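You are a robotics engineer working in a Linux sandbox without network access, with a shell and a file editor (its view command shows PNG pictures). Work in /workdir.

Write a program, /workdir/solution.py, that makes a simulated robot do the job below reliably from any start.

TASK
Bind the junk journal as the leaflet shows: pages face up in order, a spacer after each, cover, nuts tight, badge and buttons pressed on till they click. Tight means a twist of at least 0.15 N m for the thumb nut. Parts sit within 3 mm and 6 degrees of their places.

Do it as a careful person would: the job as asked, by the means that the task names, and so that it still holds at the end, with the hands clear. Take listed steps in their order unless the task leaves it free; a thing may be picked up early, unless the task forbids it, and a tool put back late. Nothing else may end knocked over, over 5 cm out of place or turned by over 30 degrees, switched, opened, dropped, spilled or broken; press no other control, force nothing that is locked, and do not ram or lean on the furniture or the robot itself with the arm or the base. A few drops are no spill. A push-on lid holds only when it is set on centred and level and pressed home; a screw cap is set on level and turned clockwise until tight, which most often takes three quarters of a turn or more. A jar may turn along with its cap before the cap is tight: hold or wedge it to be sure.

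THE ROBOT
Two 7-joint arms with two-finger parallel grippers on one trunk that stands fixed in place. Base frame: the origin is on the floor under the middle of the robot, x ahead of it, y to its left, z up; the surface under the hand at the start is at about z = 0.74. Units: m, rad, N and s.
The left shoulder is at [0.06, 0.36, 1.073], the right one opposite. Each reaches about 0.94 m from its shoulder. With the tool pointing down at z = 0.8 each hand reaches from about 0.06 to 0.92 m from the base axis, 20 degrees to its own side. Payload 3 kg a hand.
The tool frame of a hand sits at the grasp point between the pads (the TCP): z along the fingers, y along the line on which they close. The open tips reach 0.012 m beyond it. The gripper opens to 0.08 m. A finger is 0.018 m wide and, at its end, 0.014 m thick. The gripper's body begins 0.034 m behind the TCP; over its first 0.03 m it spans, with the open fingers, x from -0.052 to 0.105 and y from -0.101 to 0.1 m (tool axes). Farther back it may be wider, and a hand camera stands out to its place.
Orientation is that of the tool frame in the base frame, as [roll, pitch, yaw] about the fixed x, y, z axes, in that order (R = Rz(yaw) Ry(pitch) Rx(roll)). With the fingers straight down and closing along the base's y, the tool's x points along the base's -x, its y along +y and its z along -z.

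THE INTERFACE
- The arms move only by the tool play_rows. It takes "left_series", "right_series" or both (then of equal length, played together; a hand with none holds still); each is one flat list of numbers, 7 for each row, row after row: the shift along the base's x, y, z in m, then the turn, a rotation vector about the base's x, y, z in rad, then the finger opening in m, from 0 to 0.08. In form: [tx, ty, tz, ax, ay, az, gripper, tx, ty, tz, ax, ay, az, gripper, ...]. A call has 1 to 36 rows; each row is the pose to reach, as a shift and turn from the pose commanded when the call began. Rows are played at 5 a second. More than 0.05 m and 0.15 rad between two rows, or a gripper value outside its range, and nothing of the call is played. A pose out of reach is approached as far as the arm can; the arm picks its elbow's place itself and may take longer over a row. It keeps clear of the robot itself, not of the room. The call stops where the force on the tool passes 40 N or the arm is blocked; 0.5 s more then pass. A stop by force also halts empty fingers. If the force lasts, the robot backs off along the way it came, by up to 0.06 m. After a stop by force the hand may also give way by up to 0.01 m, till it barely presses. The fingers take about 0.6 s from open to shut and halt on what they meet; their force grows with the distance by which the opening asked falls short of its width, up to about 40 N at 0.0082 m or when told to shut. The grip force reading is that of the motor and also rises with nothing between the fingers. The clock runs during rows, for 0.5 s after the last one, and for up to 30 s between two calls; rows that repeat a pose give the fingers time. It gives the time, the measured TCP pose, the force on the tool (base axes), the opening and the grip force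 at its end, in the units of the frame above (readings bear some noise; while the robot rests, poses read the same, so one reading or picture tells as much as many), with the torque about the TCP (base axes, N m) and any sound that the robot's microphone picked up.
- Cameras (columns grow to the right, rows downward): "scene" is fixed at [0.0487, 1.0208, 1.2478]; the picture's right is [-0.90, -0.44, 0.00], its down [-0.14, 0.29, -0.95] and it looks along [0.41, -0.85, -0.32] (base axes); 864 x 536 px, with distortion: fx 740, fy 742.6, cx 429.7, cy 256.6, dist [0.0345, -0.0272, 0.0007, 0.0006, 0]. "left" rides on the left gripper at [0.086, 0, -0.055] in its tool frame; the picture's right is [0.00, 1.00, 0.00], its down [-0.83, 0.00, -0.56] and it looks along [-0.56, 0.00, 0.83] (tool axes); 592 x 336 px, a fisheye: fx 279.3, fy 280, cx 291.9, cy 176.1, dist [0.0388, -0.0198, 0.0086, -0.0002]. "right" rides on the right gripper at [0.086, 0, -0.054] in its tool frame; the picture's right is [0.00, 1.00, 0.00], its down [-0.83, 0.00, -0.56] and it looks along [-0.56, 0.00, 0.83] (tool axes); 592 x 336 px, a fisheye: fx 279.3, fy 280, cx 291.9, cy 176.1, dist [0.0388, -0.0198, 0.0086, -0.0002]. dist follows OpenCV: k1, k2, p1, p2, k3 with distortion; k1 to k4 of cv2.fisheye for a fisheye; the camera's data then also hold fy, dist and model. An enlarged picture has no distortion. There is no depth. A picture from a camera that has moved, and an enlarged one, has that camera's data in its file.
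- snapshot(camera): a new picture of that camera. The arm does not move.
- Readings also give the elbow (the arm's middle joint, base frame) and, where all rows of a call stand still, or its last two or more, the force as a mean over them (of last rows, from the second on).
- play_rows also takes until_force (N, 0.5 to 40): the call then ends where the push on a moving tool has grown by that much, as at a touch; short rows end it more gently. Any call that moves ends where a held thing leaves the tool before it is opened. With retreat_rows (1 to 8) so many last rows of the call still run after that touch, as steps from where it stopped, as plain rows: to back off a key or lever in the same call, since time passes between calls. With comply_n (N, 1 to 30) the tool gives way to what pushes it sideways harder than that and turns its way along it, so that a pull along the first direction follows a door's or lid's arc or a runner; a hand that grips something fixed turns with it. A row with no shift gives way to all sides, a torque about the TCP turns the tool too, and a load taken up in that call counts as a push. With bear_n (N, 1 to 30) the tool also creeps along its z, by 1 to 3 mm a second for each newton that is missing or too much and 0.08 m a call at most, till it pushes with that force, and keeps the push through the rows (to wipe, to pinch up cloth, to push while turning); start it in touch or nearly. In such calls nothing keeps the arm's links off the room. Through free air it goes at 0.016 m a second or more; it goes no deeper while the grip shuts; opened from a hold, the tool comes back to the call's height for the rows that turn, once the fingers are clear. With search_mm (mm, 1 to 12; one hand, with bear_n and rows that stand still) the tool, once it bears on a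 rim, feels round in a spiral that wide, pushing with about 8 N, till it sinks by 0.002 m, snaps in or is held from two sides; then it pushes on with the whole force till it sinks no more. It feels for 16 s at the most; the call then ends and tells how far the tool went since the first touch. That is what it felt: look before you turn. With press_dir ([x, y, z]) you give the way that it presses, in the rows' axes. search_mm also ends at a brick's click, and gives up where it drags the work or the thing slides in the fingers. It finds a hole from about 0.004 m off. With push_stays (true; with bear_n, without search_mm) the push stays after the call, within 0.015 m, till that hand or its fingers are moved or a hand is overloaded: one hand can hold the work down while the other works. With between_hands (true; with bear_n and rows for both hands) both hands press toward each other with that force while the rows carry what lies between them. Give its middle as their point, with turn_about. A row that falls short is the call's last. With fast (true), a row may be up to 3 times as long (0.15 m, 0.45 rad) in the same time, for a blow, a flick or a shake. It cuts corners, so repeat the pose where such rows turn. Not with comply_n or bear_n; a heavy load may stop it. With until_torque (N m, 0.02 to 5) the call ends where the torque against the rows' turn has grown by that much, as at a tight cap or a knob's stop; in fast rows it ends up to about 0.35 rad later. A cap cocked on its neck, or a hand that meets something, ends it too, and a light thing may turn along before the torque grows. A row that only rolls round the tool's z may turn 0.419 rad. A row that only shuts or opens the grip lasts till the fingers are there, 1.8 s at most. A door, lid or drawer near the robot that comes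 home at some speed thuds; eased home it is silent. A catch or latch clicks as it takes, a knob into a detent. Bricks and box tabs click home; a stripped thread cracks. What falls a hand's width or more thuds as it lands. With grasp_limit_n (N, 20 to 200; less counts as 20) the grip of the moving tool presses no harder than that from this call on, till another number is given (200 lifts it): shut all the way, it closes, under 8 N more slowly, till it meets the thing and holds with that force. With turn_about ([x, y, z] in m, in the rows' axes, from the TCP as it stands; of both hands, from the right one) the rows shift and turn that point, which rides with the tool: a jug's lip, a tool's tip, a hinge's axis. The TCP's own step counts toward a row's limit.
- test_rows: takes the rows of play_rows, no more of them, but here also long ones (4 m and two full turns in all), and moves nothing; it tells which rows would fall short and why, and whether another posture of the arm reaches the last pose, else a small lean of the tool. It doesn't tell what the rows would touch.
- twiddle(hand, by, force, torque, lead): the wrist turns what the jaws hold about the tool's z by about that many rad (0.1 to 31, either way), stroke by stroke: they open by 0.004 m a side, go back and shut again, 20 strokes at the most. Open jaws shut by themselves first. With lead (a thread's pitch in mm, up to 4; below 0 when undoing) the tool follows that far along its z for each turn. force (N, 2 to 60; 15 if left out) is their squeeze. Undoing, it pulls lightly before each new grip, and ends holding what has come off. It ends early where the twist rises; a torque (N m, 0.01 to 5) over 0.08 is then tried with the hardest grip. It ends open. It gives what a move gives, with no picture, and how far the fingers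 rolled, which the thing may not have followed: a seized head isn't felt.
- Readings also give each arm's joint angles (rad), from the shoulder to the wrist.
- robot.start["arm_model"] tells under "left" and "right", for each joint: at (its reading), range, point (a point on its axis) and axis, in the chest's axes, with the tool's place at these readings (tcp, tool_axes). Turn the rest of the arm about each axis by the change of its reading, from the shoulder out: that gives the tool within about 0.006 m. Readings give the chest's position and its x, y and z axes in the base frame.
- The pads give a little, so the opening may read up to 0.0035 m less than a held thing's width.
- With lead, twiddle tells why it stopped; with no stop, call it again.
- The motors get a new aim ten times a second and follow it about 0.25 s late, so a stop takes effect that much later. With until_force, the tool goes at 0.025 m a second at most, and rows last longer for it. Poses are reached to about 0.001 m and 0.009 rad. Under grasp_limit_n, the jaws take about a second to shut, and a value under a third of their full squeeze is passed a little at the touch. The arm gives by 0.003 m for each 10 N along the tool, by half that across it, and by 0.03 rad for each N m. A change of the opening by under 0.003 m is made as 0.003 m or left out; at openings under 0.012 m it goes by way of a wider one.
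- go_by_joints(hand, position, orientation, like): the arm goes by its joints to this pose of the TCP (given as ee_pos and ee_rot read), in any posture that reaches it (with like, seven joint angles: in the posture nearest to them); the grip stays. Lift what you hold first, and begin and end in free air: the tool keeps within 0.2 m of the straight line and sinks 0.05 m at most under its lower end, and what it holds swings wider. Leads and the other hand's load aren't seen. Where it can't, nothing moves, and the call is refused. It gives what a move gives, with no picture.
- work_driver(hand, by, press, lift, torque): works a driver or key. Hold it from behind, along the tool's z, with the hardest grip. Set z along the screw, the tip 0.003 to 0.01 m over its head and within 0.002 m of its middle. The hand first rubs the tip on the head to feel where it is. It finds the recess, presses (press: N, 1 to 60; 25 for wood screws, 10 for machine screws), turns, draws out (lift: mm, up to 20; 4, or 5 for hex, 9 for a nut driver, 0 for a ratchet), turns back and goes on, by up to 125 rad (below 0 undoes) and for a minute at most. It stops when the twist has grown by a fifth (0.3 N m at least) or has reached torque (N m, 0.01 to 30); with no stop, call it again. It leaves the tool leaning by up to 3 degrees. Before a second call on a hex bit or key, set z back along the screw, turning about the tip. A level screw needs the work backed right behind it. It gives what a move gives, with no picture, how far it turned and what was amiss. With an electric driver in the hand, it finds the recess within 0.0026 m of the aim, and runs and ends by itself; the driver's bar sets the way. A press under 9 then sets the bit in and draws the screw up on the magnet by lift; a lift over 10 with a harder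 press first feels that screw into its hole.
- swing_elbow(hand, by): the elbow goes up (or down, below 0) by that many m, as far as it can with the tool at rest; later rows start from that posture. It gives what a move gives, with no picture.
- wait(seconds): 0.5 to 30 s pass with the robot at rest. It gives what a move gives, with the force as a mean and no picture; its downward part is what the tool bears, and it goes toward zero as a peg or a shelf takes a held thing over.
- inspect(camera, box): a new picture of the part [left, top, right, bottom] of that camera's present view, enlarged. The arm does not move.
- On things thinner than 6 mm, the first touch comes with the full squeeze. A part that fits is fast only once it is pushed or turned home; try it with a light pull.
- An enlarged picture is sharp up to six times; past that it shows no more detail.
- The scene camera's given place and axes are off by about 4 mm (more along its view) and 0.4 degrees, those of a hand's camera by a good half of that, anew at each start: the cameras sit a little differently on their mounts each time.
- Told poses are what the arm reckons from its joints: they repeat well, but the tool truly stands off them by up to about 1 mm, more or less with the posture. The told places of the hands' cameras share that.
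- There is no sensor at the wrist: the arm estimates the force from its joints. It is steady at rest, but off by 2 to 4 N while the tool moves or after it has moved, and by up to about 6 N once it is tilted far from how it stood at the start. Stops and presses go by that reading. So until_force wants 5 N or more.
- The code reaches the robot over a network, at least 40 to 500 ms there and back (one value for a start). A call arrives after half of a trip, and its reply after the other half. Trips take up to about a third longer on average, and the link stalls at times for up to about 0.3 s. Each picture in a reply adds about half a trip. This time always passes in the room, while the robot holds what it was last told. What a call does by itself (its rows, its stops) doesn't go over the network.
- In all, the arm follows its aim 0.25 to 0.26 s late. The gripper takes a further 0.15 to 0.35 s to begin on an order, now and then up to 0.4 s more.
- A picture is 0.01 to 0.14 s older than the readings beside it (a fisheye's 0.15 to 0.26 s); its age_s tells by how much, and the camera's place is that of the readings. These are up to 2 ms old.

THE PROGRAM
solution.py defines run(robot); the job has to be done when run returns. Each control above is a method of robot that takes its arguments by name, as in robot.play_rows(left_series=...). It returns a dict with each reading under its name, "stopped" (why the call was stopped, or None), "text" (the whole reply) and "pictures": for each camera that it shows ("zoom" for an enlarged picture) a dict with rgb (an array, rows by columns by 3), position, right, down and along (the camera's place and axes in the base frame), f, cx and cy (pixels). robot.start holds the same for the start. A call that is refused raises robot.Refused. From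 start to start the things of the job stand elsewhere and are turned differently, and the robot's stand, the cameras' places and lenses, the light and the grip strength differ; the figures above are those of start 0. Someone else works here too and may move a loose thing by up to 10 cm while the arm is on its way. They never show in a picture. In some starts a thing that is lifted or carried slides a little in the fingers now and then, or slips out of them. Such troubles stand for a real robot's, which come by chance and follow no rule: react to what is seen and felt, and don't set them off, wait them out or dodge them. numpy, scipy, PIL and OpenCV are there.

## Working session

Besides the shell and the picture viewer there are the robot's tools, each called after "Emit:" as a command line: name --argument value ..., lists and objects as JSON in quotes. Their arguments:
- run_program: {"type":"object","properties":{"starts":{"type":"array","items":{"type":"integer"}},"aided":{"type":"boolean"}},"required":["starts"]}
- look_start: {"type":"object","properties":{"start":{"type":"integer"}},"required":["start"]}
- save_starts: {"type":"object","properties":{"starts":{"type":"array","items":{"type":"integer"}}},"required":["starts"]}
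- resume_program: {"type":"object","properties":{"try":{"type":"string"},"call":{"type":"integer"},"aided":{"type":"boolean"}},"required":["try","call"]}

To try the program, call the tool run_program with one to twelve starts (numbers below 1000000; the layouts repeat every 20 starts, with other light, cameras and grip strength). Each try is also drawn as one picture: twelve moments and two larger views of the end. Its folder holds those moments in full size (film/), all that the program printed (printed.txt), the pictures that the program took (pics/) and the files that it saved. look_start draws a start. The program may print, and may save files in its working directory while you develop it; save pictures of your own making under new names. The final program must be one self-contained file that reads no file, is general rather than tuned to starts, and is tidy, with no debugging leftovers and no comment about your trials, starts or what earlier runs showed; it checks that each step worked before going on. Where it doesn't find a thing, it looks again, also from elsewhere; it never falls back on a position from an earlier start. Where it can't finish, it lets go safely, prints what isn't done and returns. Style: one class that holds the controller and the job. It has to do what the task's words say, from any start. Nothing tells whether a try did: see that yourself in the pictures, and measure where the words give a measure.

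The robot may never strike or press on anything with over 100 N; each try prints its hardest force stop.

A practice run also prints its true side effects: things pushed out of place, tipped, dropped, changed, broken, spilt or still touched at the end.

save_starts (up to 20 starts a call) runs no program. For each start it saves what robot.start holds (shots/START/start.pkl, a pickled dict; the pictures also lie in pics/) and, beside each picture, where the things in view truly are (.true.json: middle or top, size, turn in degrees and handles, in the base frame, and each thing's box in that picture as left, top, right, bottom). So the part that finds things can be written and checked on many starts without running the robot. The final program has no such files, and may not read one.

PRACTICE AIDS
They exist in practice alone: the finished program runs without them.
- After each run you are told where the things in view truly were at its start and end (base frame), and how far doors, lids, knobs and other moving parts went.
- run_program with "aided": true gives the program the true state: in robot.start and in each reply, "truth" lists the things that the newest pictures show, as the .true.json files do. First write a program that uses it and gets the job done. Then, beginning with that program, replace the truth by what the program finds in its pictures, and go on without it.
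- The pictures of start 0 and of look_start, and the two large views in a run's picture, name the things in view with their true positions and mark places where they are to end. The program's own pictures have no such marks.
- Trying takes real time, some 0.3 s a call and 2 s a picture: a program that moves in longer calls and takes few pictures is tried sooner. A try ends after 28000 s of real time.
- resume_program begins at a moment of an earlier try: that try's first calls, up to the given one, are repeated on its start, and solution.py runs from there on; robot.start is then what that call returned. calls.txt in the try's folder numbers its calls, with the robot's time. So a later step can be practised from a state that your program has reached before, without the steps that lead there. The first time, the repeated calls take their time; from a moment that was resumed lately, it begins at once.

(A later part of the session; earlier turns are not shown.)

```bash
cd /workdir && cat src/2_ctrl.py
```

```text
class Binder:
    """The controller of both arms and the job. One hand works at a time; the other is parked."""

    def __init__(self, robot):
        self.robot = robot
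        self.reading = robot.start
        self.mounts, self.lenses = {}, robot.start["pictures"]
        for self.hand in ("right", "left"):
            axes = np.array(robot.start["arm_model"][self.hand]["tool_axes"]) @ robot.start["chest axes"]
            tool = self.tool()
            tool[:3, :3] = Rotation.from_matrix(axes.T).as_matrix()
            self.mounts[self.hand] = inv(tool) @ told_camera(self.lenses[self.hand])
        self.mount_errors = {hand: np.eye(4) for hand in SIDE}
        self.opening = 80.0
        self.heard = ""
        self.table = TABLE_GUESS
        self.jig, self.jig_for = None, {}
        self.play_in_jig = np.eye(4)      # the loose back cover, in the jig's frame
        self.leaflet = pose(x=130)        # its foot, in the jig's frame: close behind until it has been seen
        self.fitted = []                  # the names and places of the parts on the book
        self.hints = {name: [] for name in COLOURS}     # where such parts were seen
        self.upset = set()                # the parts that may lie any way up
        self.held = None                  # the part in the fingers, in the tool's frame
        self.grip_width = None
        self.resting_place = None         # where that part can be put down

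    # ------------------------------------------------------------ arms

    def tool(self):
        tool = pose(*np.multiply(self.reading[self.hand + "_ee_pos"], 1000))
        tool[:3, :3] = Rotation.from_euler("xyz", self.reading[self.hand + "_ee_rot"]).as_matrix()
        return tool

    def width(self):
        return 1000 * self.reading[self.hand + "_width"]

    def heading(self, tool):
        return heading(self.hand, tool)

    def rows_of(self, tools):
        start = self.tool()
        series = []
        for tool in tools:
            turn = Rotation.from_matrix(tool[:3, :3] @ start[:3, :3].T).as_rotvec()
            series += [*(tool[:3, 3] - start[:3, 3]) / 1000, *turn, self.opening / 1000]
        return {self.hand + "_series": [float(value) for value in series]}

    def play(self, tools, **options):
        """Plays one row for each tool pose; gives the reason of a stop, if any."""
        self.reading = self.robot.play_rows(**self.rows_of(tools), **options)
        self.heard += str(self.reading.get("heard", ""))
        stop = self.reading["stopped"]
        if self.held is not None and (self.width() < 0.6 * self.grip_width or "left the tool" in str(stop)):
            raise Slipped
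        return stop

    def path(self, goals, pace):
        """Poses along straight lines through the goals, less than pace mm and a row's turn apart."""
        tools, last = [], self.tool()
        for goal in goals:
            turn = self.heading(goal) - self.heading(last)
            lean = six_of(inv(last) @ pose(yaw=-turn) @ goal)[3:]
            shift = goal[:3, 3] - last[:3, 3]
            count = int(max(np.linalg.norm(shift) / pace, (abs(turn) + np.linalg.norm(lean)) / 0.135)) + 1
            for part in np.arange(1, count + 1) / count:
                tool = pose(yaw=part * turn) @ last @ nudge([0, 0, 0, *(part * lean)])
                tool[:3, 3] = last[:3, 3] + part * shift
                tools.append(tool)
            last = goal
        return tools

    def move(self, *goals, pace=40.0, rest=1, **options):
        """Goes through the goals by pace mm a row; gives the reason of a stop, if any."""
        for _ in range(8):
            tools = self.path(goals, pace)
            rows, goals = tools[:22], tools[22:]
            stop = self.play(rows + ([] if goals else rows[-1:] * rest), **options)
            if stop or not goals:
                break
        return stop

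    def raised(self, tool):
        lowest = apply(tool, np.vstack([BODY, fingers_at(80)]))[:, 2].min()
        return pose(z=max(0, self.table + SAFE - lowest)) @ tool

    def can_reach(self, goal):
        tools = self.path([unfolded(self.hand, self.raised(goal))], 60.0)[::-3][::-1] + [goal]
        return "short" not in self.robot.test_rows(**self.rows_of(tools))["text"]

    def settle(self, goal):
        """Goes to the goal and takes out what the arm fell short by."""
        for _ in range(4):
            self.move(goal, pace=15.0, rest=2)
            error = six_of(inv(goal) @ self.tool())
            if np.linalg.norm(error[:2]) < 0.3 and abs(error[2]) < 0.5 and np.linalg.norm(error[3:]) < 0.004:
                break

    def lower(self, goal, force=8):
        """Goes straight on to the goal, slowly at the end, or until it touches; gives the way that is left."""
        back = self.tool()[:3, 3] - goal[:3, 3]
        back /= np.linalg.norm(back)
        last, left = np.inf, (self.tool() - goal)[:3, 3] @ back
        while left < last - 0.8:
            goals = [pose(*way * back) @ goal for way in (7.5, 6.0, 4.5, 3.0, 1.5) if way < left - 0.7]
            stop = self.move(*goals, goal, pace=5.0, until_force=force)
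            last, left = left, (self.tool() - goal)[:3, 3] @ back
            if not stop:
                break
        return left

    def lift(self, height, pace=10.0):
        self.move(pose(z=height) @ self.tool(), pace=pace, rest=0)

    def cruise(self, *goals):
        """Goes through the goals and round the shoulder, and brings the elbow back up if it has drifted aside."""
        way = self.path(goals, 38.0)
        self.move(*[unfolded(self.hand, tool) for tool in way[:-1]], way[-1], rest=3)
        wrist = wrist_of(self.hand, self.tool())
        elbow = np.multiply(self.reading[self.hand + "_elbow"], 1000) - SHOULDER[self.hand]
        aside = abs(wrist[0] * elbow[1] - wrist[1] * elbow[0]) / np.linalg.norm(wrist[:2])
        self.note("   elbow", self.hand, aside, np.linalg.norm(wrist), np.array(self.reading[self.hand + "_joint angles"]))
        if aside > 120 and np.linalg.norm(wrist) > FOLDED + 60:
            self.reading = self.robot.swing_elbow(hand=self.hand, by=0.3)
            self.note("   swung", np.array(self.reading[self.hand + "_joint angles"]), self.reading["stopped"])

    def swing_to(self, goal, like=None):
        """In free air: goes to the goal by the joints, into a posture like the one given, or like the first."""
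        angles = Rotation.from_matrix(goal[:3, :3]).as_euler("xyz")
        with contextlib.suppress(self.robot.Refused):
            self.reading = self.robot.go_by_joints(hand=self.hand, position=(goal[:3, 3] / 1000).tolist(), orientation=angles.tolist(),
                                                   like=list(like or self.robot.start[self.hand + "_joint angles"]))
        self.note("   joints", self.hand, np.array(self.reading[self.hand + "_joint angles"]), six_of(inv(goal) @ self.tool()), self.reading["stopped"])
        self.move(goal)

    def travel(self, goal):
        """Goes up, over and down to the goal, clear of the posts."""
        start, goals = self.tool(), []
        if apart(start, goal) > 15 or np.linalg.norm(six_of(inv(start) @ goal)[3:]) > 0.3:
            goals = [self.raised(tool) for tool in (start, goal) if self.raised(tool)[2, 3] > tool[2, 3] + 3]
        self.cruise(*goals, goal)

    def carry(self, kind, goal):
        """Takes the part in the hand to the goal: over the book, but low elsewhere, so that it can't fall far."""
        points = np.vstack([points_of(kind, self.held), fingers_at(self.grip_width), BODY])
        goals = []
        for tool in [self.tool()] + self.path([goal], 35.0):
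            x, y, z = apply(inv(self.jig) @ tool, points).T
            floor = np.clip(POST_TOP + 12 - 1.5 * (to_book(x, y) - 15), LOW, POST_TOP + 12)
            goals.append(pose(z=(floor - z).max()) @ tool)
        self.cruise(*goals, goal)

    def ease_off(self):
        """Lifts the fingertips just clear of what they touch."""
        touch = self.tool()[2, 3]
        for _ in range(6):
            if self.tool()[2, 3] < touch + 0.55:
                self.move(pose(z=0.7) @ self.tool())

    def feel(self, spot):
        """Sets the left fingertip of the open hand on a spot; gives how far over it the touch comes."""
        self.opening = 80.0
        tool = spot @ pose(y=-40, z=TIP) @ DOWN
        self.move(at_height(tool, max(self.tool()[2, 3], tool[2, 3] + 10)), pace=10.0, rest=3)
        rise = self.lower(pose(z=-4) @ tool, force=6) - 4
        self.note("touch", rise)
        self.lift(10)
        return rise

    def set_fingers(self, opening):
        self.opening = opening
        return self.play([self.tool()] * 3)

    def parking(self):
        side = SIDE[self.hand]
        aside = 430 if self.jig is None else max(430, side * self.jig[1, 3] + 450)
        return pose(360, side * aside, self.table + 280) @ DOWN

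    def park(self):
        self.opening = 80.0
        self.travel(self.parking())

    def use(self, hand):
        """Gets the other arm out of the way, and takes the jig's place as this arm reckons it."""
        if hand != self.hand:
            self.park()
            self.hand = hand
        if hand in self.jig_for:
            self.jig = self.jig_for[hand]
            self.table = self.jig[2, 3]

    # ------------------------------------------------------------ cameras

    def view_of(self, picture):
        told = told_camera(picture)
        return dict(camera=told @ self.mount_errors[self.hand], tool=told @ inv(self.mounts[self.hand]),
                    opening=self.width(), image=cv2.GaussianBlur(picture["rgb"].astype(np.float32), (0, 0), 0.7),
                    fx=picture["f"], fy=picture.get("fy", picture["f"]), cx=picture["cx"], cy=picture["cy"],
                    dist=picture.get("dist"))

    def close_up(self, points):
        """An enlarged picture that takes in these points."""
        lens = self.view_of(self.lenses[self.hand])
        camera = self.tool() @ self.mounts[self.hand] @ self.mount_errors[self.hand]
        pixels = project(lens, apply(inv(camera), points))
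        size = np.array(lens["image"].shape[1::-1])
        middle = np.clip((pixels.min(axis=0) + pixels.max(axis=0)) / 2, 30, size - 30)
        half = np.maximum(np.ptp(pixels, axis=0) / 2, 40)
        corners = np.r_[np.maximum(middle - half, 0), np.minimum(middle + half, size)]
        reply = self.robot.inspect(camera=self.hand, box=[int(value) for value in corners])
        return self.view_of(reply["pictures"]["zoom"])

    def close_up_of(self, kind, where, margin=6.0):
        shape = SHAPES[kind]
        half_x, half_y = np.abs(shape["outline"]).max(axis=0) + margin
        return self.close_up(apply(where, [(x, y, shape["top"]) for x, y in box(0, 0, half_x, half_y)]))

    def close_up_round(self, kind, where):
        """An enlarged picture that takes in the part, whichever way it is turned."""
        half = np.abs(SHAPES[kind]["outline"]).max() + 18
        return self.close_up([middle_of(kind, where) + (x, y, 0) for x, y in box(0, 0, half, half)])

    def aim(self, point, distance, yaw=0.0, pitch=0.6):
        """Points the camera at a point, from straight above as far as pitch (0.6) and the arm's reach allow."""
        for lean in np.arange(pitch, -0.31, -0.1):
            tool = pose(yaw=yaw, pitch=lean) @ DOWN
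            tool[:3, 3] = point - apply(tool @ self.mounts[self.hand], [0, 0, distance])
            if in_reach(self.hand, tool):
                break
        self.opening = 80.0
        self.travel(tool)

    # ------------------------------------------------------------ the jig

    def find_jig(self):
        for x, y in ((580, -130), (480, -250), (680, -50), (580, -350), (580, 100)):
            self.use("right" if y < 0 else "left")
            self.aim(np.array([x, y, self.table]), 410)
            view = self.view_of(self.robot.snapshot(camera=self.hand)["pictures"][self.hand])
            _, guess = next(matches(view, "jig", turned(pose(x, y, self.table), range(-24, 25, 3)), 230, 2.0))
            view = self.close_up_of("jig", guess, margin=25)
            guess, share = locate(view, "jig", turned(guess, np.arange(-3, 3.1, 0.5)), 12, slack_of("jig"))
            if share > 0.6:
                self.jig = at_height(levelled(guess), self.table)
                return
        raise Unfinished("the jig with the back cover was not found")

    def sight_jig(self):
        """The camera's pose, and the jig's in its frame; None if the picture doesn't tell."""
        view = self.close_up(apply(self.jig, [(x, y, 5) for x, y in box(0, 0, 96, 56)] + [(1.2 * x, y, POST_TOP + 5) for x, y in POSTS]))
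        guesses = [guess for z in (0, -4, 4) for guess in turned(pose(z=z) @ self.jig, (0, -0.7, 0.7))]
        where, share = locate(view, "jig", guesses, 10, slack_of("jig"))
        self.note("jig", share)
        return (view["camera"], inv(view["camera"]) @ where) if share > 0.6 else None

    def calibrate(self, hand):
        """Finds how the camera sits on the hand, and where this arm meets the jig, from several sides."""
        self.use(hand)
        looks = []
        for turn, pitch in ((0.0, 0.6), (0.9, 0.2), (-0.9, 0.2), (0.0, -0.15), (0.5, 0.5), (-0.5, 0.5), (0.4, 0.0)):
            if len(looks) < 4:
                self.aim(apply(self.jig, [0, 0, 25]), 235, yaw_of(self.jig) + turn, pitch)
                looks += filter(None, [self.sight_jig()])
        for back in (0, 10, 20):
            self.travel(self.jig @ pose(x=-back, z=back) @ OVERLOOK)
            overlook = self.sight_jig()
            if overlook:
                break
        if len(looks) < 4 or not overlook:
            raise Unfinished("the %s camera could not be calibrated on the jig" % hand)

        def misfit(values):
            jig = self.jig @ nudge(values[6:])
            errors = np.hstack([six_of(inv(jig) @ camera @ nudge(values[:6]) @ seen) * [1, 1, 1, 300, 300, 300]
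                                for camera, seen in looks + [overlook]])
            return errors, np.ones_like(errors)

        slack = [2.5, 2.5, 4] + [0.005] * 3 + [8, 8, 3, 5e-4, 5e-4, 0.03]
        values = solve(misfit, solve(misfit, np.zeros(12), slack, 3.0), slack, 0.4)
        mount_error = nudge(values[:6])
        camera, seen = overlook
        tips = camera @ mount_error @ seen @ pose(y=SPINE, z=POST_TOP)
        jig = levelled(tips) @ pose(y=-SPINE, z=-POST_TOP)
        self.note("calibrated", hand, values * ([1] * 3 + [1000] * 3 + [1] * 3 + [1000] * 3), six_of(jig), misfit(values)[0].std())

        # A touch on the back cover tells how the heights that the camera gives stand to the fingertips.
        rise = self.feel(jig @ pose(y=7, z=BACK_TOP))
        if abs(rise) > 3.5:
            raise Unfinished("the back cover was not felt where it was seen")
        self.mount_errors[hand] = inv(self.mounts[hand]) @ pose(z=-rise) @ self.mounts[hand] @ mount_error
        self.jig_for[hand] = pose(z=rise) @ jig
        self.use(hand)
```

```bash
cd /workdir && sed -n 200,420p src/1_head.py
```

```text
    rows = list(BUTTON_RIM[~hidden]) + flanks(eye, middle, 8.5, 5)
    for turn in np.linspace(0.1, np.pi - 0.1, 20):
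        out = np.cos(turn) * across + np.sin(turn) * up
        point = axes ** 2 * out / np.linalg.norm(axes * out)
        if point @ out > 8.5 * np.linalg.norm(out[:2]):
            rows.append((*(middle + point), *np.cross(sight, out), *sight, *sight))
    return rows


BUTTON_RIM = ring(0, 0, 8.5, 5.0, 48, wall=True)
SHEET = [(-68, -28), (59, -28), (68, -19), (68, 19), (59, 28), (-68, 28)]
STRIP = box(0, 0, 53, 7)
PLATE = box(0, 0, 90, 50)
HALF_MASK = [(22.4, 2.2), (21.5, 3.8), (20.2, 5.4), (18.6, 6.8), (16.6, 8.1), (14.8, 8.9), (12.7, 9.8), (8.9, 10.7), (4.2, 11.3),
             (0.6, 11.3), (0.7, 13.3), (0.2, 14.3), (-1.3, 15.1), (-3.4, 15.5), (-5.8, 15.4), (-7.3, 14.8), (-8.7, 14.1), (-9.9, 13.1),
             (-10.6, 11.9), (-10.9, 10.1), (-13.5, 9.3), (-15.9, 8.2), (-17.6, 7.2), (-19.4, 5.8), (-21.5, 3.3), (-22.4, 1.9)]
MASK = [(23.2, 0)] + HALF_MASK + [(-23.2, 0)] + [(x, -y) for x, y in HALF_MASK[::-1]]
BLOCKS = [(x, y, 7.95, 4.2) for x in (-56, 50) for y in (-32.7, 32.7)] + [(x, 0, 4.65, 13.9) for x in (-73.2, 73.2)]

# outline, top: the upper face; edges: all sharp edges; rounded: gives the outline of round features;
# waist: the height at which it is gripped; bite: how far the fingertips reach beyond that;
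# least, grain, turns: the score that counts as a sighting, and the steps of a search in place and in yaw.
SHAPES = {
    "jig": dict(outline=PLATE, top=5.0, rounded=post_edges, edges=np.vstack(
        [rim(PLATE, 5.0, 7)] + [rim(box(*block), BLOCK_TOP, 4) for block in BLOCKS] + [ring(0, y, 3.5, 6.4, 10) for y in (-41, 41)])),
    "posts": dict(outline=box(0, 19, 46, 4), top=POST_TOP, rounded=post_edges, edges=np.zeros((0, 12))),
    "foot": dict(top=0.0, edges=rim([(0, -60), (0, 60)], 0.0, 6)),
    "page": dict(outline=SHEET, top=2.5, waist=1.25, bite=2.25, least=0.58, grain=2.0, turns=range(0, 360, 3),
                 edges=slab(SHEET, 2.5, 3, POSTS)),
    "cover": dict(outline=SHEET, top=4.0, waist=2.0, bite=3.0, least=0.64, grain=2.0, turns=range(0, 360, 3), edges=np.vstack(
        [slab(SHEET, 4.0, 3, POSTS, 12), rim(box(0, 10, 65, 0.65), 4.0, 8), rim(box(*BADGE_STUD, 2.85, 2.85), 7.6, 2)]
        + [ring(x, y, 1.2, 8.9, 6) for x, y in BUTTON_STUDS])),
    "spacer": dict(outline=STRIP, top=6.0, waist=3.0, bite=2.0, least=0.52, grain=1.5, turns=range(-90, 90, 3),
                   edges=slab(STRIP, 6.0, 2.5, [(x, 0) for x, _ in POSTS], 24)),
    "nut": dict(outline=circle(0, 0, 11.2, 24), top=12.0, waist=7.5, bite=2.0, least=0.64, grain=1.0, turns=[0], rounded=nut_edges,
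                edges=np.vstack([ring(0, 0, 10.7, 12.0, 48, wall=True), ring(0, 0, 3.36, 12.0, 32), ring(0, 0, 10.9, 3.0, 56, -1, wall=True),
                                 ring(0, 0, 6.2, 0.0, 36, -1), ring(0, 0, 3.3, 0.0, 24, -1)])),
    "button": dict(outline=circle(0, 0, 8.5, 24), top=5.0, waist=2.5, bite=1.5, least=0.62, grain=0.8, turns=[0], rounded=button_edges,
                   edges=np.vstack([ring(0, 0, 8.45, 0.1, 64, -1, wall=True), ring(0, 0, 2.75, 0.0, 24, -1)])),
    "badge": dict(outline=MASK, top=8.0, waist=4.0, bite=2.0, least=0.48, grain=1.2, turns=range(0, 360, 5),
                  edges=np.vstack([slab(MASK, 8.0, 1.5), rim(box(0, 0, 3.45, 3.45), 0.0, 1.0, -1)])),
}


def kind_of(name):
    return "page" if name in PAGE_ORDER + ("back",) else name


def is_round(kind):
    return kind in ("nut", "button")


def is_long(kind):
    return kind in ("page", "cover", "spacer")


def edges_of(kind, eye):
    """The edges of a shape that are turned to eye (in its frame)."""
    shape = SHAPES[kind]
    edges = np.vstack([shape["edges"], np.reshape(shape["rounded"](eye), (-1, 12))]) if "rounded" in shape else shape["edges"]
    sight = eye - edges[:, :3]
    facing = np.maximum((sight * edges[:, 6:9]).sum(axis=1), (sight * edges[:, 9:]).sum(axis=1))
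    return edges[facing > 0.1 * np.linalg.norm(sight, axis=1)]


def middle_of(kind, where):
    return apply(where, [0, 0, SHAPES[kind]["top"] / 2])


def posed(kind, middle, rotation):
    return pose(*middle) @ rotation @ pose(z=-SHAPES[kind]["top"] / 2)


def attitudes(kind, yaws, tilts):
    """A part turned by each of yaws and tipped by each of tilts (degrees): a long one about its length, others any way."""
    sides = circle(0, 0, 1, 2 if is_long(kind) else 12 if is_round(kind) else 8)
    return [pose(yaw=yaw) @ nudge([0, 0, 0, *(np.radians(tilt) * side), 0])
            for tilt in tilts for side in sides[:None if tilt % 180 else 1] for yaw in np.radians(yaws)]


def points_of(kind, where):
    return apply(where, slab(SHAPES[kind]["outline"], SHAPES[kind]["top"], 8)[:, :3])


def settled(kind, where, table):
    """A pose that was found in any attitude, made level and set on the table where it nearly is so."""
    if kind == "spacer" and where[2, 2] < 0:
        where = where @ nudge([0, 0, SHAPES[kind]["top"], np.pi, 0, 0])
    if where[2, 2] < np.cos(0.03 if is_long(kind) else 0.09):
        return where
    return levelled(at_height(where, table) if where[2, 3] < table + 2.5 else where)


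def to_book(x, y):
    """How far a point of the jig's frame lies beside the book."""
    return np.maximum(abs(x) - 68, abs(y) - 28)


def slack_of(kind, shift=3.0, height=3.0, lean=0.05):
    """How far a fit may shift, lift, lean and turn a kind of part."""
    return shift, shift, height, lean, lean, 1e-4 if is_round(kind) else 0.05


# ---------------------------------------------------------------- grips

# The tool's pose, that of the part once the pads are on it, its width there, and whether it can be fitted so.
Grip = collections.namedtuple("Grip", "tool part width ready")


def fingers_at(opening):
    return np.vstack([(FINGER + [0, opening / 2, 0]) * [1, side, 1] for side in (-1, 1)])


def before(tool, way):
    """The pose from which the tool comes down to a grip, with its fingers on both sides of the part."""
    back = np.array([0, 0, 1]) - tool[2, 1] * tool[:3, 1]
    return pose(*way * back / back[2]) @ tool


def jaws_of(name):
    """The places for the pads on a part: the pose between them, the width, the bite, whether it can be fitted so, a price."""
    kind = kind_of(name)
    shape = SHAPES[kind]
    shifts = (0, -35, 35, -56, 56) if kind == "spacer" else (0, -10, 10, -50, 50) if is_long(kind) else (0,)
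    for turn, shift in itertools.product(np.radians(range(0, 360, 180 if is_long(kind) else 10)), shifts):
        across = np.array(shape["outline"]) @ (-np.sin(turn), np.cos(turn))
        ready = abs(shift) < 12 and (turn == 0 or kind == "spacer" or is_round(kind))
        jaws = pose(yaw=turn) @ pose(shift, (across.max() + across.min()) / 2, shape["waist"])
        yield jaws, np.ptp(across), shape["bite"], ready, 0.12 * abs(shift)
        if is_long(kind) and (kind == "spacer" or abs(shift) > 12):
            for half_turn in (0, np.pi):
                by_faces = jaws @ nudge([0, across.max() - 4, 0, -np.pi / 2, 0, 0]) @ pose(yaw=half_turn)
                yield by_faces, shape["top"], 3.0, False, 2 + 0.05 * abs(shift)
    if name in ORNAMENTS:
        for quarter in range(4):
            jaws = pose(*BADGE_STUD, shape["top"] + 3, quarter * np.pi / 2)
            yield jaws, ORNAMENTS[name][1 - quarter % 2], 2.0, False, 1 + 2 * (quarter % 2)


def grips_on(name, where, table):
    """The grips on a part as it lies, with their prices. The pads may swing a narrow, slanting part into line."""
    kind = kind_of(name)
    for jaws, width, bite, ready, price in jaws_of(name):
        frame = where @ jaws
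        if where[2, 2] < 0 and jaws[2, 3] > SHAPES[kind]["top"]:
            continue
        if where[2, 2] < -0.3 and not is_long(kind):
            bite = 0.0      # the other hand needs the other half
        upright = np.arctan2(frame[2, 0], frame[2, 2])
        ready = ready and (is_long(kind) or where[2, 3] < table + 1 and where[2, 2] > 0.999)
        if abs(upright) > 0.6:
            frame, ready = frame @ pose(pitch=upright), False
        slant, most = np.arcsin(np.clip(frame[2, 1], -1, 1)), np.arcsin(min(0.7, 12 / width))
        for swing in [0.0] + [np.clip(slant, -most, most)] * int(abs(slant) > 0.12):
            swung = frame @ nudge([0, 0, 0, -swing, 0, 0])
            for pitch in (0.0, -0.35, 0.35, 0.6) + (-0.5, 0.85) * int(where[2, 2] < 0.8):
                # The lower corner of a pitched finger reaches past the middle of the contact.
                corner = swung @ pose(np.sign(pitch) * max(0, 9 - 11.5 * abs(pitch)), 0, -bite - 3 * abs(pitch), 0, pitch)
                tool = corner @ pose(-9 * np.sign(pitch), 0, TIP - width / 2 * abs(np.sin(swing)) * 0.5) @ DOWN
                tool[2, 3] += max(0, table - 1 - apply(tool, fingers_at(width))[:, 2].min())
                if lean_of(swung) < 0.7:
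                    grip = Grip(tool, swung @ inv(frame) @ where, width, ready and not pitch and not swing)
                    yield grip, price + 8 * abs(pitch) * max(where[2, 2], 0) + 8 * abs(swing) + 6 * abs(slant - swing)


def is_backward(held):
    """Whether a part that is held so turns its face away from the gripper."""
    return held[2, 2] > 0.65


def unloading(kind, held, width, most=1.35):
    """How to set down a part that is held so, as nearly face up as the table lets the gripper lean.

    Gives the tool's pose in the frame of the place, and the tilt that is left.
    """
    face = (DOWN @ held)[:3, 2]
    tilt = np.arccos(np.clip(face[2], -1, 1))
    axis = np.array([face[1], 1e-6 - face[0], 0])
    axis /= np.linalg.norm(axis)
    square = pose(yaw=-yaw_of(nudge([0, 0, 0, *(tilt * axis)]) @ DOWN @ held))
    bodies = points_of(kind, held), fingers_at(width), BODY
    for lean in np.linspace(min(tilt, most), 0, 28):
        tool = square @ nudge([0, 0, 0, *(lean * axis)]) @ DOWN
        lows = [(points @ tool[2, :3]).min() + margin for points, margin in zip(bodies, (0, 3, -7))]
        if lows[0] - min(lows) < 6:
            break
    return pose(*-middle_of(kind, tool @ held)[:2], -min(lows)) @ tool, tilt - lean


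# ---------------------------------------------------------------- pictures

def told_camera(picture):
    camera = pose(*np.multiply(picture["position"], 1000))
    camera[:3, :3] = Rotation.from_matrix(np.c_[picture["right"], picture["down"], picture["along"]]).as_matrix()
    return camera


def project(view, points):
    """Pixels of points given in the camera's frame."""
    x, y, z = np.moveaxis(points, -1, 0)
    if view["dist"] is None:
        scale = 1 / np.maximum(z, 1.0)
    else:
        radius = np.maximum(np.hypot(x, y), 1e-9)
        angle = np.arctan2(radius, z)
        scale = angle * np.polyval([*view["dist"][::-1], 1.0], angle ** 2) / radius
    return np.stack([view["cx"] + view["fx"] * x * scale, view["cy"] + view["fy"] * y * scale], axis=-1)


def sample(image, pixels):
    pixels = pixels.astype(np.float32)
    return cv2.remap(image, pixels[..., 0], pixels[..., 1], cv2.INTER_LINEAR, borderMode=cv2.BORDER_REPLICATE)


def in_sight(view, points):
    """Which points of the base frame lie in the picture and are not hidden by the gripper."""
    seen = apply(inv(view["camera"]), points)
    pixels = project(view, seen)
    height, width = view["image"].shape[:2]
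    clear = (seen[..., 2] > 10) & ((pixels > 3) & (pixels < [width - 4, height - 4])).all(axis=-1)
    to_tool = inv(view["tool"])
```

```bash
cd /workdir && sed -n 1,290p src/3_job.py
```

```text
    # ------------------------------------------------------------ finding parts

    def book(self):
        """The frame of the back cover with its posts."""
        return self.jig @ self.play_in_jig

    def hand_for(self, spot):
        """The hand on that side of the jig, if it reaches so far; in doubt, the one that is at work."""
        hands = ["left", "right"] if apply(inv(self.jig), spot)[1] > 95 - 8 * SIDE[self.hand] else ["right", "left"]
        return next((hand for hand in hands if apart(pose(*spot), pose(*SHOULDER[hand])) < 780 + 10 * (hand == self.hand)), hands[0])

    def look(self, spot):
        """An enlarged picture of the table round a spot, from above."""
        self.aim(spot, 380, yaw_of(self.jig))
        if abs(self.reading[self.hand + "_joint angles"][2]) > 1.2:
            self.swing_to(self.tool())      # the shoulder has wound itself up
        return self.close_up([spot + (x, y, 0) for x, y in box(0, 0, 170, 170)])

    def find_leaflet(self):
        """Notes the nearest long straight edge behind the jig."""
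        view = self.look(apply(self.jig, [100, 0, 0]))
        for x in range(120, 270, 12):
            score, foot = next(matches(view, "foot", turned(self.jig @ pose(x), range(-16, 17)), 7, 1.0))
            if score > 0.55:
                self.leaflet = inv(self.jig) @ foot
                self.note("leaflet", six_of(self.leaflet), score)
                return

    def is_loose(self, name, where):
        """Whether something seen there can be a loose part: no drawing on the leaflet, and none that is fitted."""
        middle = middle_of(kind_of(name), inv(self.book()) @ where)
        drawn = middle[0] > 145 and apply(inv(self.leaflet), middle)[0] > 0
        fitted = any(other == name and apart(place, pose(*middle)) < 6 and middle[2] < place[2, 3] + 8 for other, place in self.fitted)
        return abs(middle[1]) < ROOM - 80 and not drawn and not fitted

    def flat_parts(self, view, kind, spot):
        """The names and poses of the loose parts of a kind that lie face up round a spot."""
        for score, where in sightings(view, kind, np.r_[spot[:2], self.table], 170):
            x, y, _ = apply(inv(self.jig), where[:3, 3])
            names = [name for name in (PAGE_ORDER if kind == "page" else [kind]) if has_colour(view, name, where)]
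            self.note("  sighting", kind, names, score, six_of(inv(self.jig) @ where))
            if names and self.is_loose(names[0], where) and to_book(x, y) > (20 if is_long(kind) else 8):
                yield names[0], where

    def expect(self, name, spot):
        """Notes where to look first for a part."""
        self.hints[name].insert(0, np.r_[spot[:2], self.table])

    def find(self, name, mistaken):
        """Looks where such a part was seen, then all over the table, then closely; gives the picture and the part's pose."""
        kind = kind_of(name)
        usual = apply(self.jig, {"page": (50, 200, 0), "cover": (50, -200, 0), "spacer": (-140, 200, 0)}.get(kind, (-110, -110, 0)))
        first = (self.hints[name] + [usual])[0]
        grid = apply(self.jig, [(x, y, 0) for x in (-140, 50) for y in range(-440, 441, 220)])
        for _ in range(2):
            sweep = sorted(grid, key=lambda spot: np.linalg.norm(spot - first))
            sweep += list(apply(self.jig, [(-45, y, 0) for y in range(-330, 331, 220)]))
            for _ in range(25):
                if not self.hints[name] and not sweep:
                    break
                spot = (self.hints[name] or sweep).pop(0)
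                self.use(self.hand_for(spot))
                view = self.look(spot)
                where = self.pick_out(name, view, spot, mistaken)
                if where is not None:
                    return view, where
            self.upset.add(name)
        raise Unfinished("the %s was not found" % name)

    def pick_out(self, name, view, spot, mistaken):
        """The pose of such a part near the spot that a picture shows, if there is one; others are noted for later."""
        known = [pose(*hint) for hint in self.hints[name]]
        parts = [(other, where) for other, where in self.flat_parts(view, kind_of(name), spot)
                 if other != name or name in self.upset or sum(apart(where, wrong) < 10 for wrong in mistaken) < 2]
        mine = [where for other, where in parts if other == name]
        if name in self.upset:
            found = self.search(name, view, spot, mine, known)
            parts = [(other, where) for other, where in parts if other != name]
        else:
            found = next((where for where in mine if apart(where, pose(*spot)) < 110 and self.hand_for(where[:3, 3]) == self.hand), None)
        for other, where in parts:
            hints = [hint for hint in self.hints[other] if apart(where, pose(*hint)) > 20]
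            self.hints[other] = hints if where is found else hints + [at_height(where, self.table)[:3, 3]]
        return found

    def search(self, name, view, spot, flat, known):
        """Looks closely at what may be the part in any attitude, but for those known before; gives its pose, if it is there."""
        kind, lookout, tried = kind_of(name), self.tool(), [(where, 12) for where in known]
        for span in (0, 50, 170):
            roughs = [where for _, where in suspects(view, name, np.r_[spot[:2], self.table], span)] if span else flat
            fresh = (where for where in roughs if self.is_loose(name, where) and all(
                apart(along_sight(view, kind, where, other[2, 3]), other) > gap for other, gap in tried))
            for rough in itertools.islice(fresh, 3 if span == 50 else 8):
                tried.append((rough, 7))
                if apart(self.tool(), lookout) > 5:
                    self.travel(lookout)
                where = self.scrutinize(name, rough)
                if where is not None:
                    return where
        return None

    def scrutinize(self, name, rough):
        """The pose of a part in any attitude, from above and from two sides; None if it isn't that part."""
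        kind = kind_of(name)
        views = [self.close_up_round(kind, rough)]
        poses = examine(views[0], kind, rough, self.table)[:4]
        share = share_of(views, kind, poses[0])
        self.note("  suspect", name, six_of(inv(self.jig) @ poses[0]), share, evidence(views, kind, poses[0]), may_be(views[0], name, poses[0]))
        if share < 0.5 or not may_be(views[0], name, poses[0]) or not self.is_loose(name, poses[0]):
            return None
        for turn in (0.8, -0.8):
            self.aim(middle_of(kind, poses[0]), 220, yaw_of(self.jig) + turn, 0.3)
            views.append(self.close_up_round(kind, poses[0]))
        fits = [*triangulate(views, kind, poses), *triangulate(views[::-1], kind, examine(views[2], kind, poses[0], self.table)[:4])]
        coloured = kind == "page" and has_colour(views[0], name, poses[0]) and not has_colour(views[0], "back", poses[0])
        where = max(fits, key=lambda found: evidence(views, kind, found) - 1000 * (coloured and found[2, 2] < -0.3))
        self.note("  scrutinized", name, six_of(inv(self.jig) @ where), np.degrees(np.arccos(where[2, 2])), np.array([share_of([view], kind, where) for view in views]), evidence(views, kind, where))
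        if share_of(views, kind, where) < (0.5 if coloured else 0.7) or not self.is_loose(name, where):
            return None
        return settled(kind, where, self.table)

    def pin_down(self, name, view, where):
        """The pose of a part that was seen flat from above, from a second picture close by; None if it isn't there."""
        kind = kind_of(name)
        close = self.close_up_of(kind, where, margin=12)
        turns = [0] if is_round(kind) else np.arange(-3, 3.1, 0.75)
        guesses = [guess for rise in (0, -4, 4) for guess in turned(along_sight(view, kind, where, where[2, 3] + rise), turns)]
        guess, share = locate(close, kind, guesses, 6, slack_of(kind, lean=0.05 if is_long(kind) else 0.01))
        if not is_long(kind):
            height = min(np.arange(self.table, self.table + 25, 0.5), key=lambda z: apart(
                along_sight(view, kind, where, z), along_sight(close, kind, guess, z)))
            guess = along_sight(close, kind, guess, self.table if height < self.table + 3 else height)
            guess, share = fit([close], kind, guess, slack_of(kind, height=0.05, lean=0.01))
        self.note("pinned", name, share, six_of(inv(where) @ guess))
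        if share < 0.75 or (kind == "page" and not has_colour(close, name, guess)):
            return None
        return levelled(guess) if lean_of(guess) < 0.02 else guess

    # ------------------------------------------------------------ taking parts

    def obstacles(self):
        """The jig and the book as boxes in its frame: x, y, half length, half width, top."""
        boxes = [(0, 0, 90, 50, 5), (0, 0, 68, 28, BACK_TOP)] + [(*block, BLOCK_TOP) for block in BLOCKS]
        boxes += [(x, y, 6, 6, POST_TOP + 3) for x, y in POSTS]
        for name, place in self.fitted:
            shape = SHAPES[kind_of(name)]
            boxes.append((*place[:2, 3], *np.abs(shape["outline"]).max(axis=0), place[2, 3] + shape["top"]))
            if name in ORNAMENTS:
                boxes.append((*BADGE_STUD, *np.multiply(ORNAMENTS[name], 0.5), place[2, 3] + shape["top"] + 5))
        return boxes

    def headroom(self, tool, opening=80.0):
        """How far the gripper stays from each obstacle and from the room's side; and from the leaflet that leans behind."""
        x, y, z = apply(inv(self.book()) @ tool, np.vstack([BODY, fingers_at(opening)])).T
        gaps = [np.max([abs(x - at_x) - half_x, abs(y - at_y) - half_y, z - top], axis=0).min()
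                for at_x, at_y, half_x, half_y, top in self.obstacles()]
        behind, _, up = apply(inv(self.jig @ self.leaflet) @ tool, BODY).T
        return np.array(gaps + [ROOM + 30 - abs(y).max()]), np.min(0.5 * up - behind)

    def choose_grip(self, name, view, where, blocked):
        """The grip that has most room and does most to bring the part into the hand as it is needed; None if there is none."""
        kind = kind_of(name)
        plane = pose(*middle_of(kind, where)[:2], points_of(kind, where)[:, 2].min())
        clutter = clutter_round(view, kind, where, plane)
        choices = []
        for grip, cost in grips_on(name, where, self.table):
            if not in_reach(self.hand, grip.tool) or apply(grip.tool, BODY)[:, 2].min() < self.table + 7:
                continue
            gaps, to_leaflet = self.headroom(grip.tool, grip.width + 8)
            if gaps.min() < -1.5:
                continue
            tips = [(x, side * y, TIP) for x in range(-10, 11, 2) for y in grip.width / 2 + np.arange(1, 20, 2) for side in (-1, 1)]
            cost += (30 if is_long(kind) else 100) * sample(clutter, apply(inv(plane) @ grip.tool, tips)[None, :, 1::-1] + 100).mean()
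            cost += np.interp(gaps, (-1.5, 3, 10), (20, 1.4, 0)).sum() + 0.15 * max(0, 10 - to_leaflet)
            cost += 0.7 * abs(self.heading(grip.tool) - yaw_of(self.jig))
            cost += 0.3 * max(0, FOLDED + 35 - np.linalg.norm(wrist_of(self.hand, grip.tool)))
            cost += sum(40 * np.exp(-apart(grip.tool, other.tool) / 35) for other in blocked
                        if abs(grip.width - other.width) < 7 and abs(grip.tool[:3, 1] @ other.tool[:3, 1]) > 0.9)
            held = inv(grip.tool) @ grip.part
            if is_backward(held):
                cost += 25 + 10 * lean_of(held)
            elif not grip.ready:
                cost += (10 if is_long(kind) else 7) + 20 * unloading(kind, held, grip.width)[1]
            choices.append((cost, grip))
        choices.sort(key=lambda choice: choice[0])
        best = next((choice for choice in choices[:12] if self.can_reach(choice[1].tool)), choices[0] if choices else (0, None))
        self.note("grip", best[1] and (six_of(inv(self.jig) @ best[1].tool @ DOWN), best[1][2:]), best[0], len(choices), [i for i, c in enumerate(choices) if c is best])
        return best[1]

    def free_place(self, kind, hands):
        """A place on the bare table, in reach of these hands, where a part has room for the fingers on both sides."""
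        spot = apply(self.jig, [-150, -60 if "left" in hands else -130, 0])
        plane = pose(*spot, yaw_of(self.jig))
        view = self.look(spot)
        colours, seen = plan_view(view, plane, 170, 1.0)
        brightness = colours.sum(axis=2)
        clutter = clutter_map(view, plane, 170) + (~seen | (brightness < 0.5 * np.median(brightness[seen])))
        size = 2 * np.abs(SHAPES[kind]["outline"]).max(axis=0).astype(int)[::-1] + 1
        crowding = sum(weight * cv2.blur(clutter.astype(np.float32), (size + room).tolist()) for weight, room in ((3, (24, 24)), (1, (80, 50))))
        places = [(crowding[170 + x, 170 + y] + 4e-5 * np.hypot(x - 20, y), x, y) for x in range(-30, 81, 10) for y in range(-130, 131, 10)]
        for _, x, y in sorted(places):
            place = plane @ pose(x, y)
            tool = place @ pose(z=TIP) @ DOWN
            if all(FOLDED + 30 < np.linalg.norm(wrist_of(hand, tool)) < 760 for hand in hands) and self.headroom(tool)[0].min() > 15:
                return place
        raise Unfinished("there is no room to put the %s down" % kind)

    def drag(self, name, view, where, tried):
        """Draws a part that the fingers can't get round toward open ground, by the shut fingertips on its top; gives the way."""
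        kind = kind_of(name)
        middle = middle_of(kind, where)
        plane = pose(*middle[:2], points_of(kind, where)[:, 2].min())
        clutter, points = clutter_round(view, kind, where, plane), points_of(kind, inv(plane) @ where)

        def crowding(way):
            x, y, _ = apply(inv(self.jig), points + plane[:3, 3] + way).T
            return (np.mean([sample(clutter, (points + part * way)[None, :, 1::-1] + 100) for part in (0.3, 0.6, 1.0)])
                    + 0.02 * np.maximum(45 - to_book(x, y), 0).mean() + 0.02 * np.maximum(-200 - x, 0).mean()
                    + sum(np.linalg.norm(way - other) < 26 for other in tried))

        way = min((np.r_[step, 0] for step in circle(0, 0, 32, 12)), key=crowding)
        top = SHAPES[kind]["top"] / 2 * abs(where[2, 2]) + np.abs(SHAPES[kind]["outline"]).max(axis=0)[1] * (lean_of(where) > 1.2)
        tools = [pose(*middle + (0, 0, top), yaw, pitch) @ pose(z=TIP) @ DOWN
                 for pitch in (0.0, 0.3, -0.3, 0.55) for yaw in np.radians(sorted(range(-90, 91, 30), key=abs))]
        tool = max((tool for tool in tools if in_reach(self.hand, tool)), default=None,
                   key=lambda tool: np.sort(np.minimum(self.headroom(pose(z=8) @ tool, 0.0)[0], 8))[:3].sum())
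        self.note("DRAG", way, tool is not None and six_of(inv(self.jig) @ tool @ DOWN))
        if tool is not None:
            self.opening = 0.0
            self.travel(pose(z=35) @ tool)
            if self.lower(pose(z=-12) @ tool, force=6) > 0.5:
                self.play(self.path([pose(*way) @ self.tool()], 3.0), bear_n=5, press_dir=[0, 0, -1])
            self.lift(20)
        return way

    def close_on(self, kind, grip):
        """Goes down round a part and grips it; tells whether it is held."""
        shape = SHAPES[kind]
        self.settle(before(grip.tool, max(15, self.table + TIP + 28 - grip.tool[2, 3])))
        left = self.lower(grip.tool)
        self.note("  left over", left)
        if left > max(1.5, shape["top"] - shape["waist"] + shape["bite"] - 2.6):
            return False
        if self.reading["stopped"]:
            self.ease_off()
        if self.set_fingers(0.0):
            self.ease_off()
            self.set_fingers(0.0)
        self.note("  width", self.width(), self.reading[self.hand + "_finger_force"])
        if not (0.6 * grip.width if kind == "badge" else max(grip.width - 4, 0.4)) < self.width() < grip.width + 2:
            self.set_fingers(min(max(grip.width, self.width()) + 8, 80.0))
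            return False
        self.held, self.grip_width = inv(self.tool()) @ grip.part, self.width()
        if is_round(kind) or kind == "spacer":
            across = self.held[1, :2]
            turn = np.arctan2(-across[0], across[1])
            self.held = self.held @ pose(yaw=turn if is_round(kind) else round(turn / np.pi) * np.pi)
        return True

    def release(self):
        """Opens the fingers a little and draws them off the part."""
        self.held = None
        self.set_fingers(min(self.width() + 8, 80.0))
        self.move(self.tool() @ pose(z=-12 - 15 * lean_of(self.tool())), pace=6.0, rest=0)

    def put_down(self, name):
        """Lays the part in the hand on its resting place, as nearly face up as it goes."""
        kind = kind_of(name)
        tools = [unloading(kind, self.held, self.grip_width, most)[0] for most in (1.35, 0.9, 0.5)]
        goals = [self.resting_place @ pose(yaw=turn) @ tool for tool in tools for turn in sorted(np.arange(-8, 8) * np.pi / 8, key=abs)]
        goal = next((goal for goal in goals if in_reach(self.hand, goal) and abs(self.heading(goal) - yaw_of(self.jig)) < 3.2
                     and self.headroom(goal, self.grip_width + 8)[0].min() > 20 * lean_of(goal) and self.can_reach(goal)), goals[0])
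        self.note("put down", six_of(inv(self.jig) @ goal @ DOWN), np.degrees(np.arccos((goal @ self.held)[2, 2])))
        self.carry(kind, pose(z=30) @ goal)
        self.lower(goal, force=6)
        self.expect(name, self.resting_place[:3, 3])
        self.release()

    def hand_over(self, name):
        """Passes a part that is held by its back to the other hand: beside the fingers on a long one, else tip to tip."""
        giver, held, spot = self.hand, self.held, pose(self.jig[0, 3] - 50, max(self.jig[1, 3] - 110, -260), self.table + 200)
        self.cruise(at_height(self.tool(), self.table + 140), spot @ DOWN)
        self.swing_to(spot @ nudge([0, 0, 0, -SIDE[giver] * np.pi / 2, 0, 0]) @ DOWN, SIDEWAYS)
        part, goal = self.tool() @ held, self.tool() @ nudge([0, 0, 2 * TIP - 4, np.pi, 0, 0])
        if is_long(kind_of(name)):
            goal = pose(*part[:3, 0] * np.copysign(35, -inv(held)[0, 3])) @ goal @ pose(z=4)
        self.note("HANDOVER", giver, six_of(inv(spot) @ part), self.grip_width)

        self.hand, self.held = OTHER[giver], None
```

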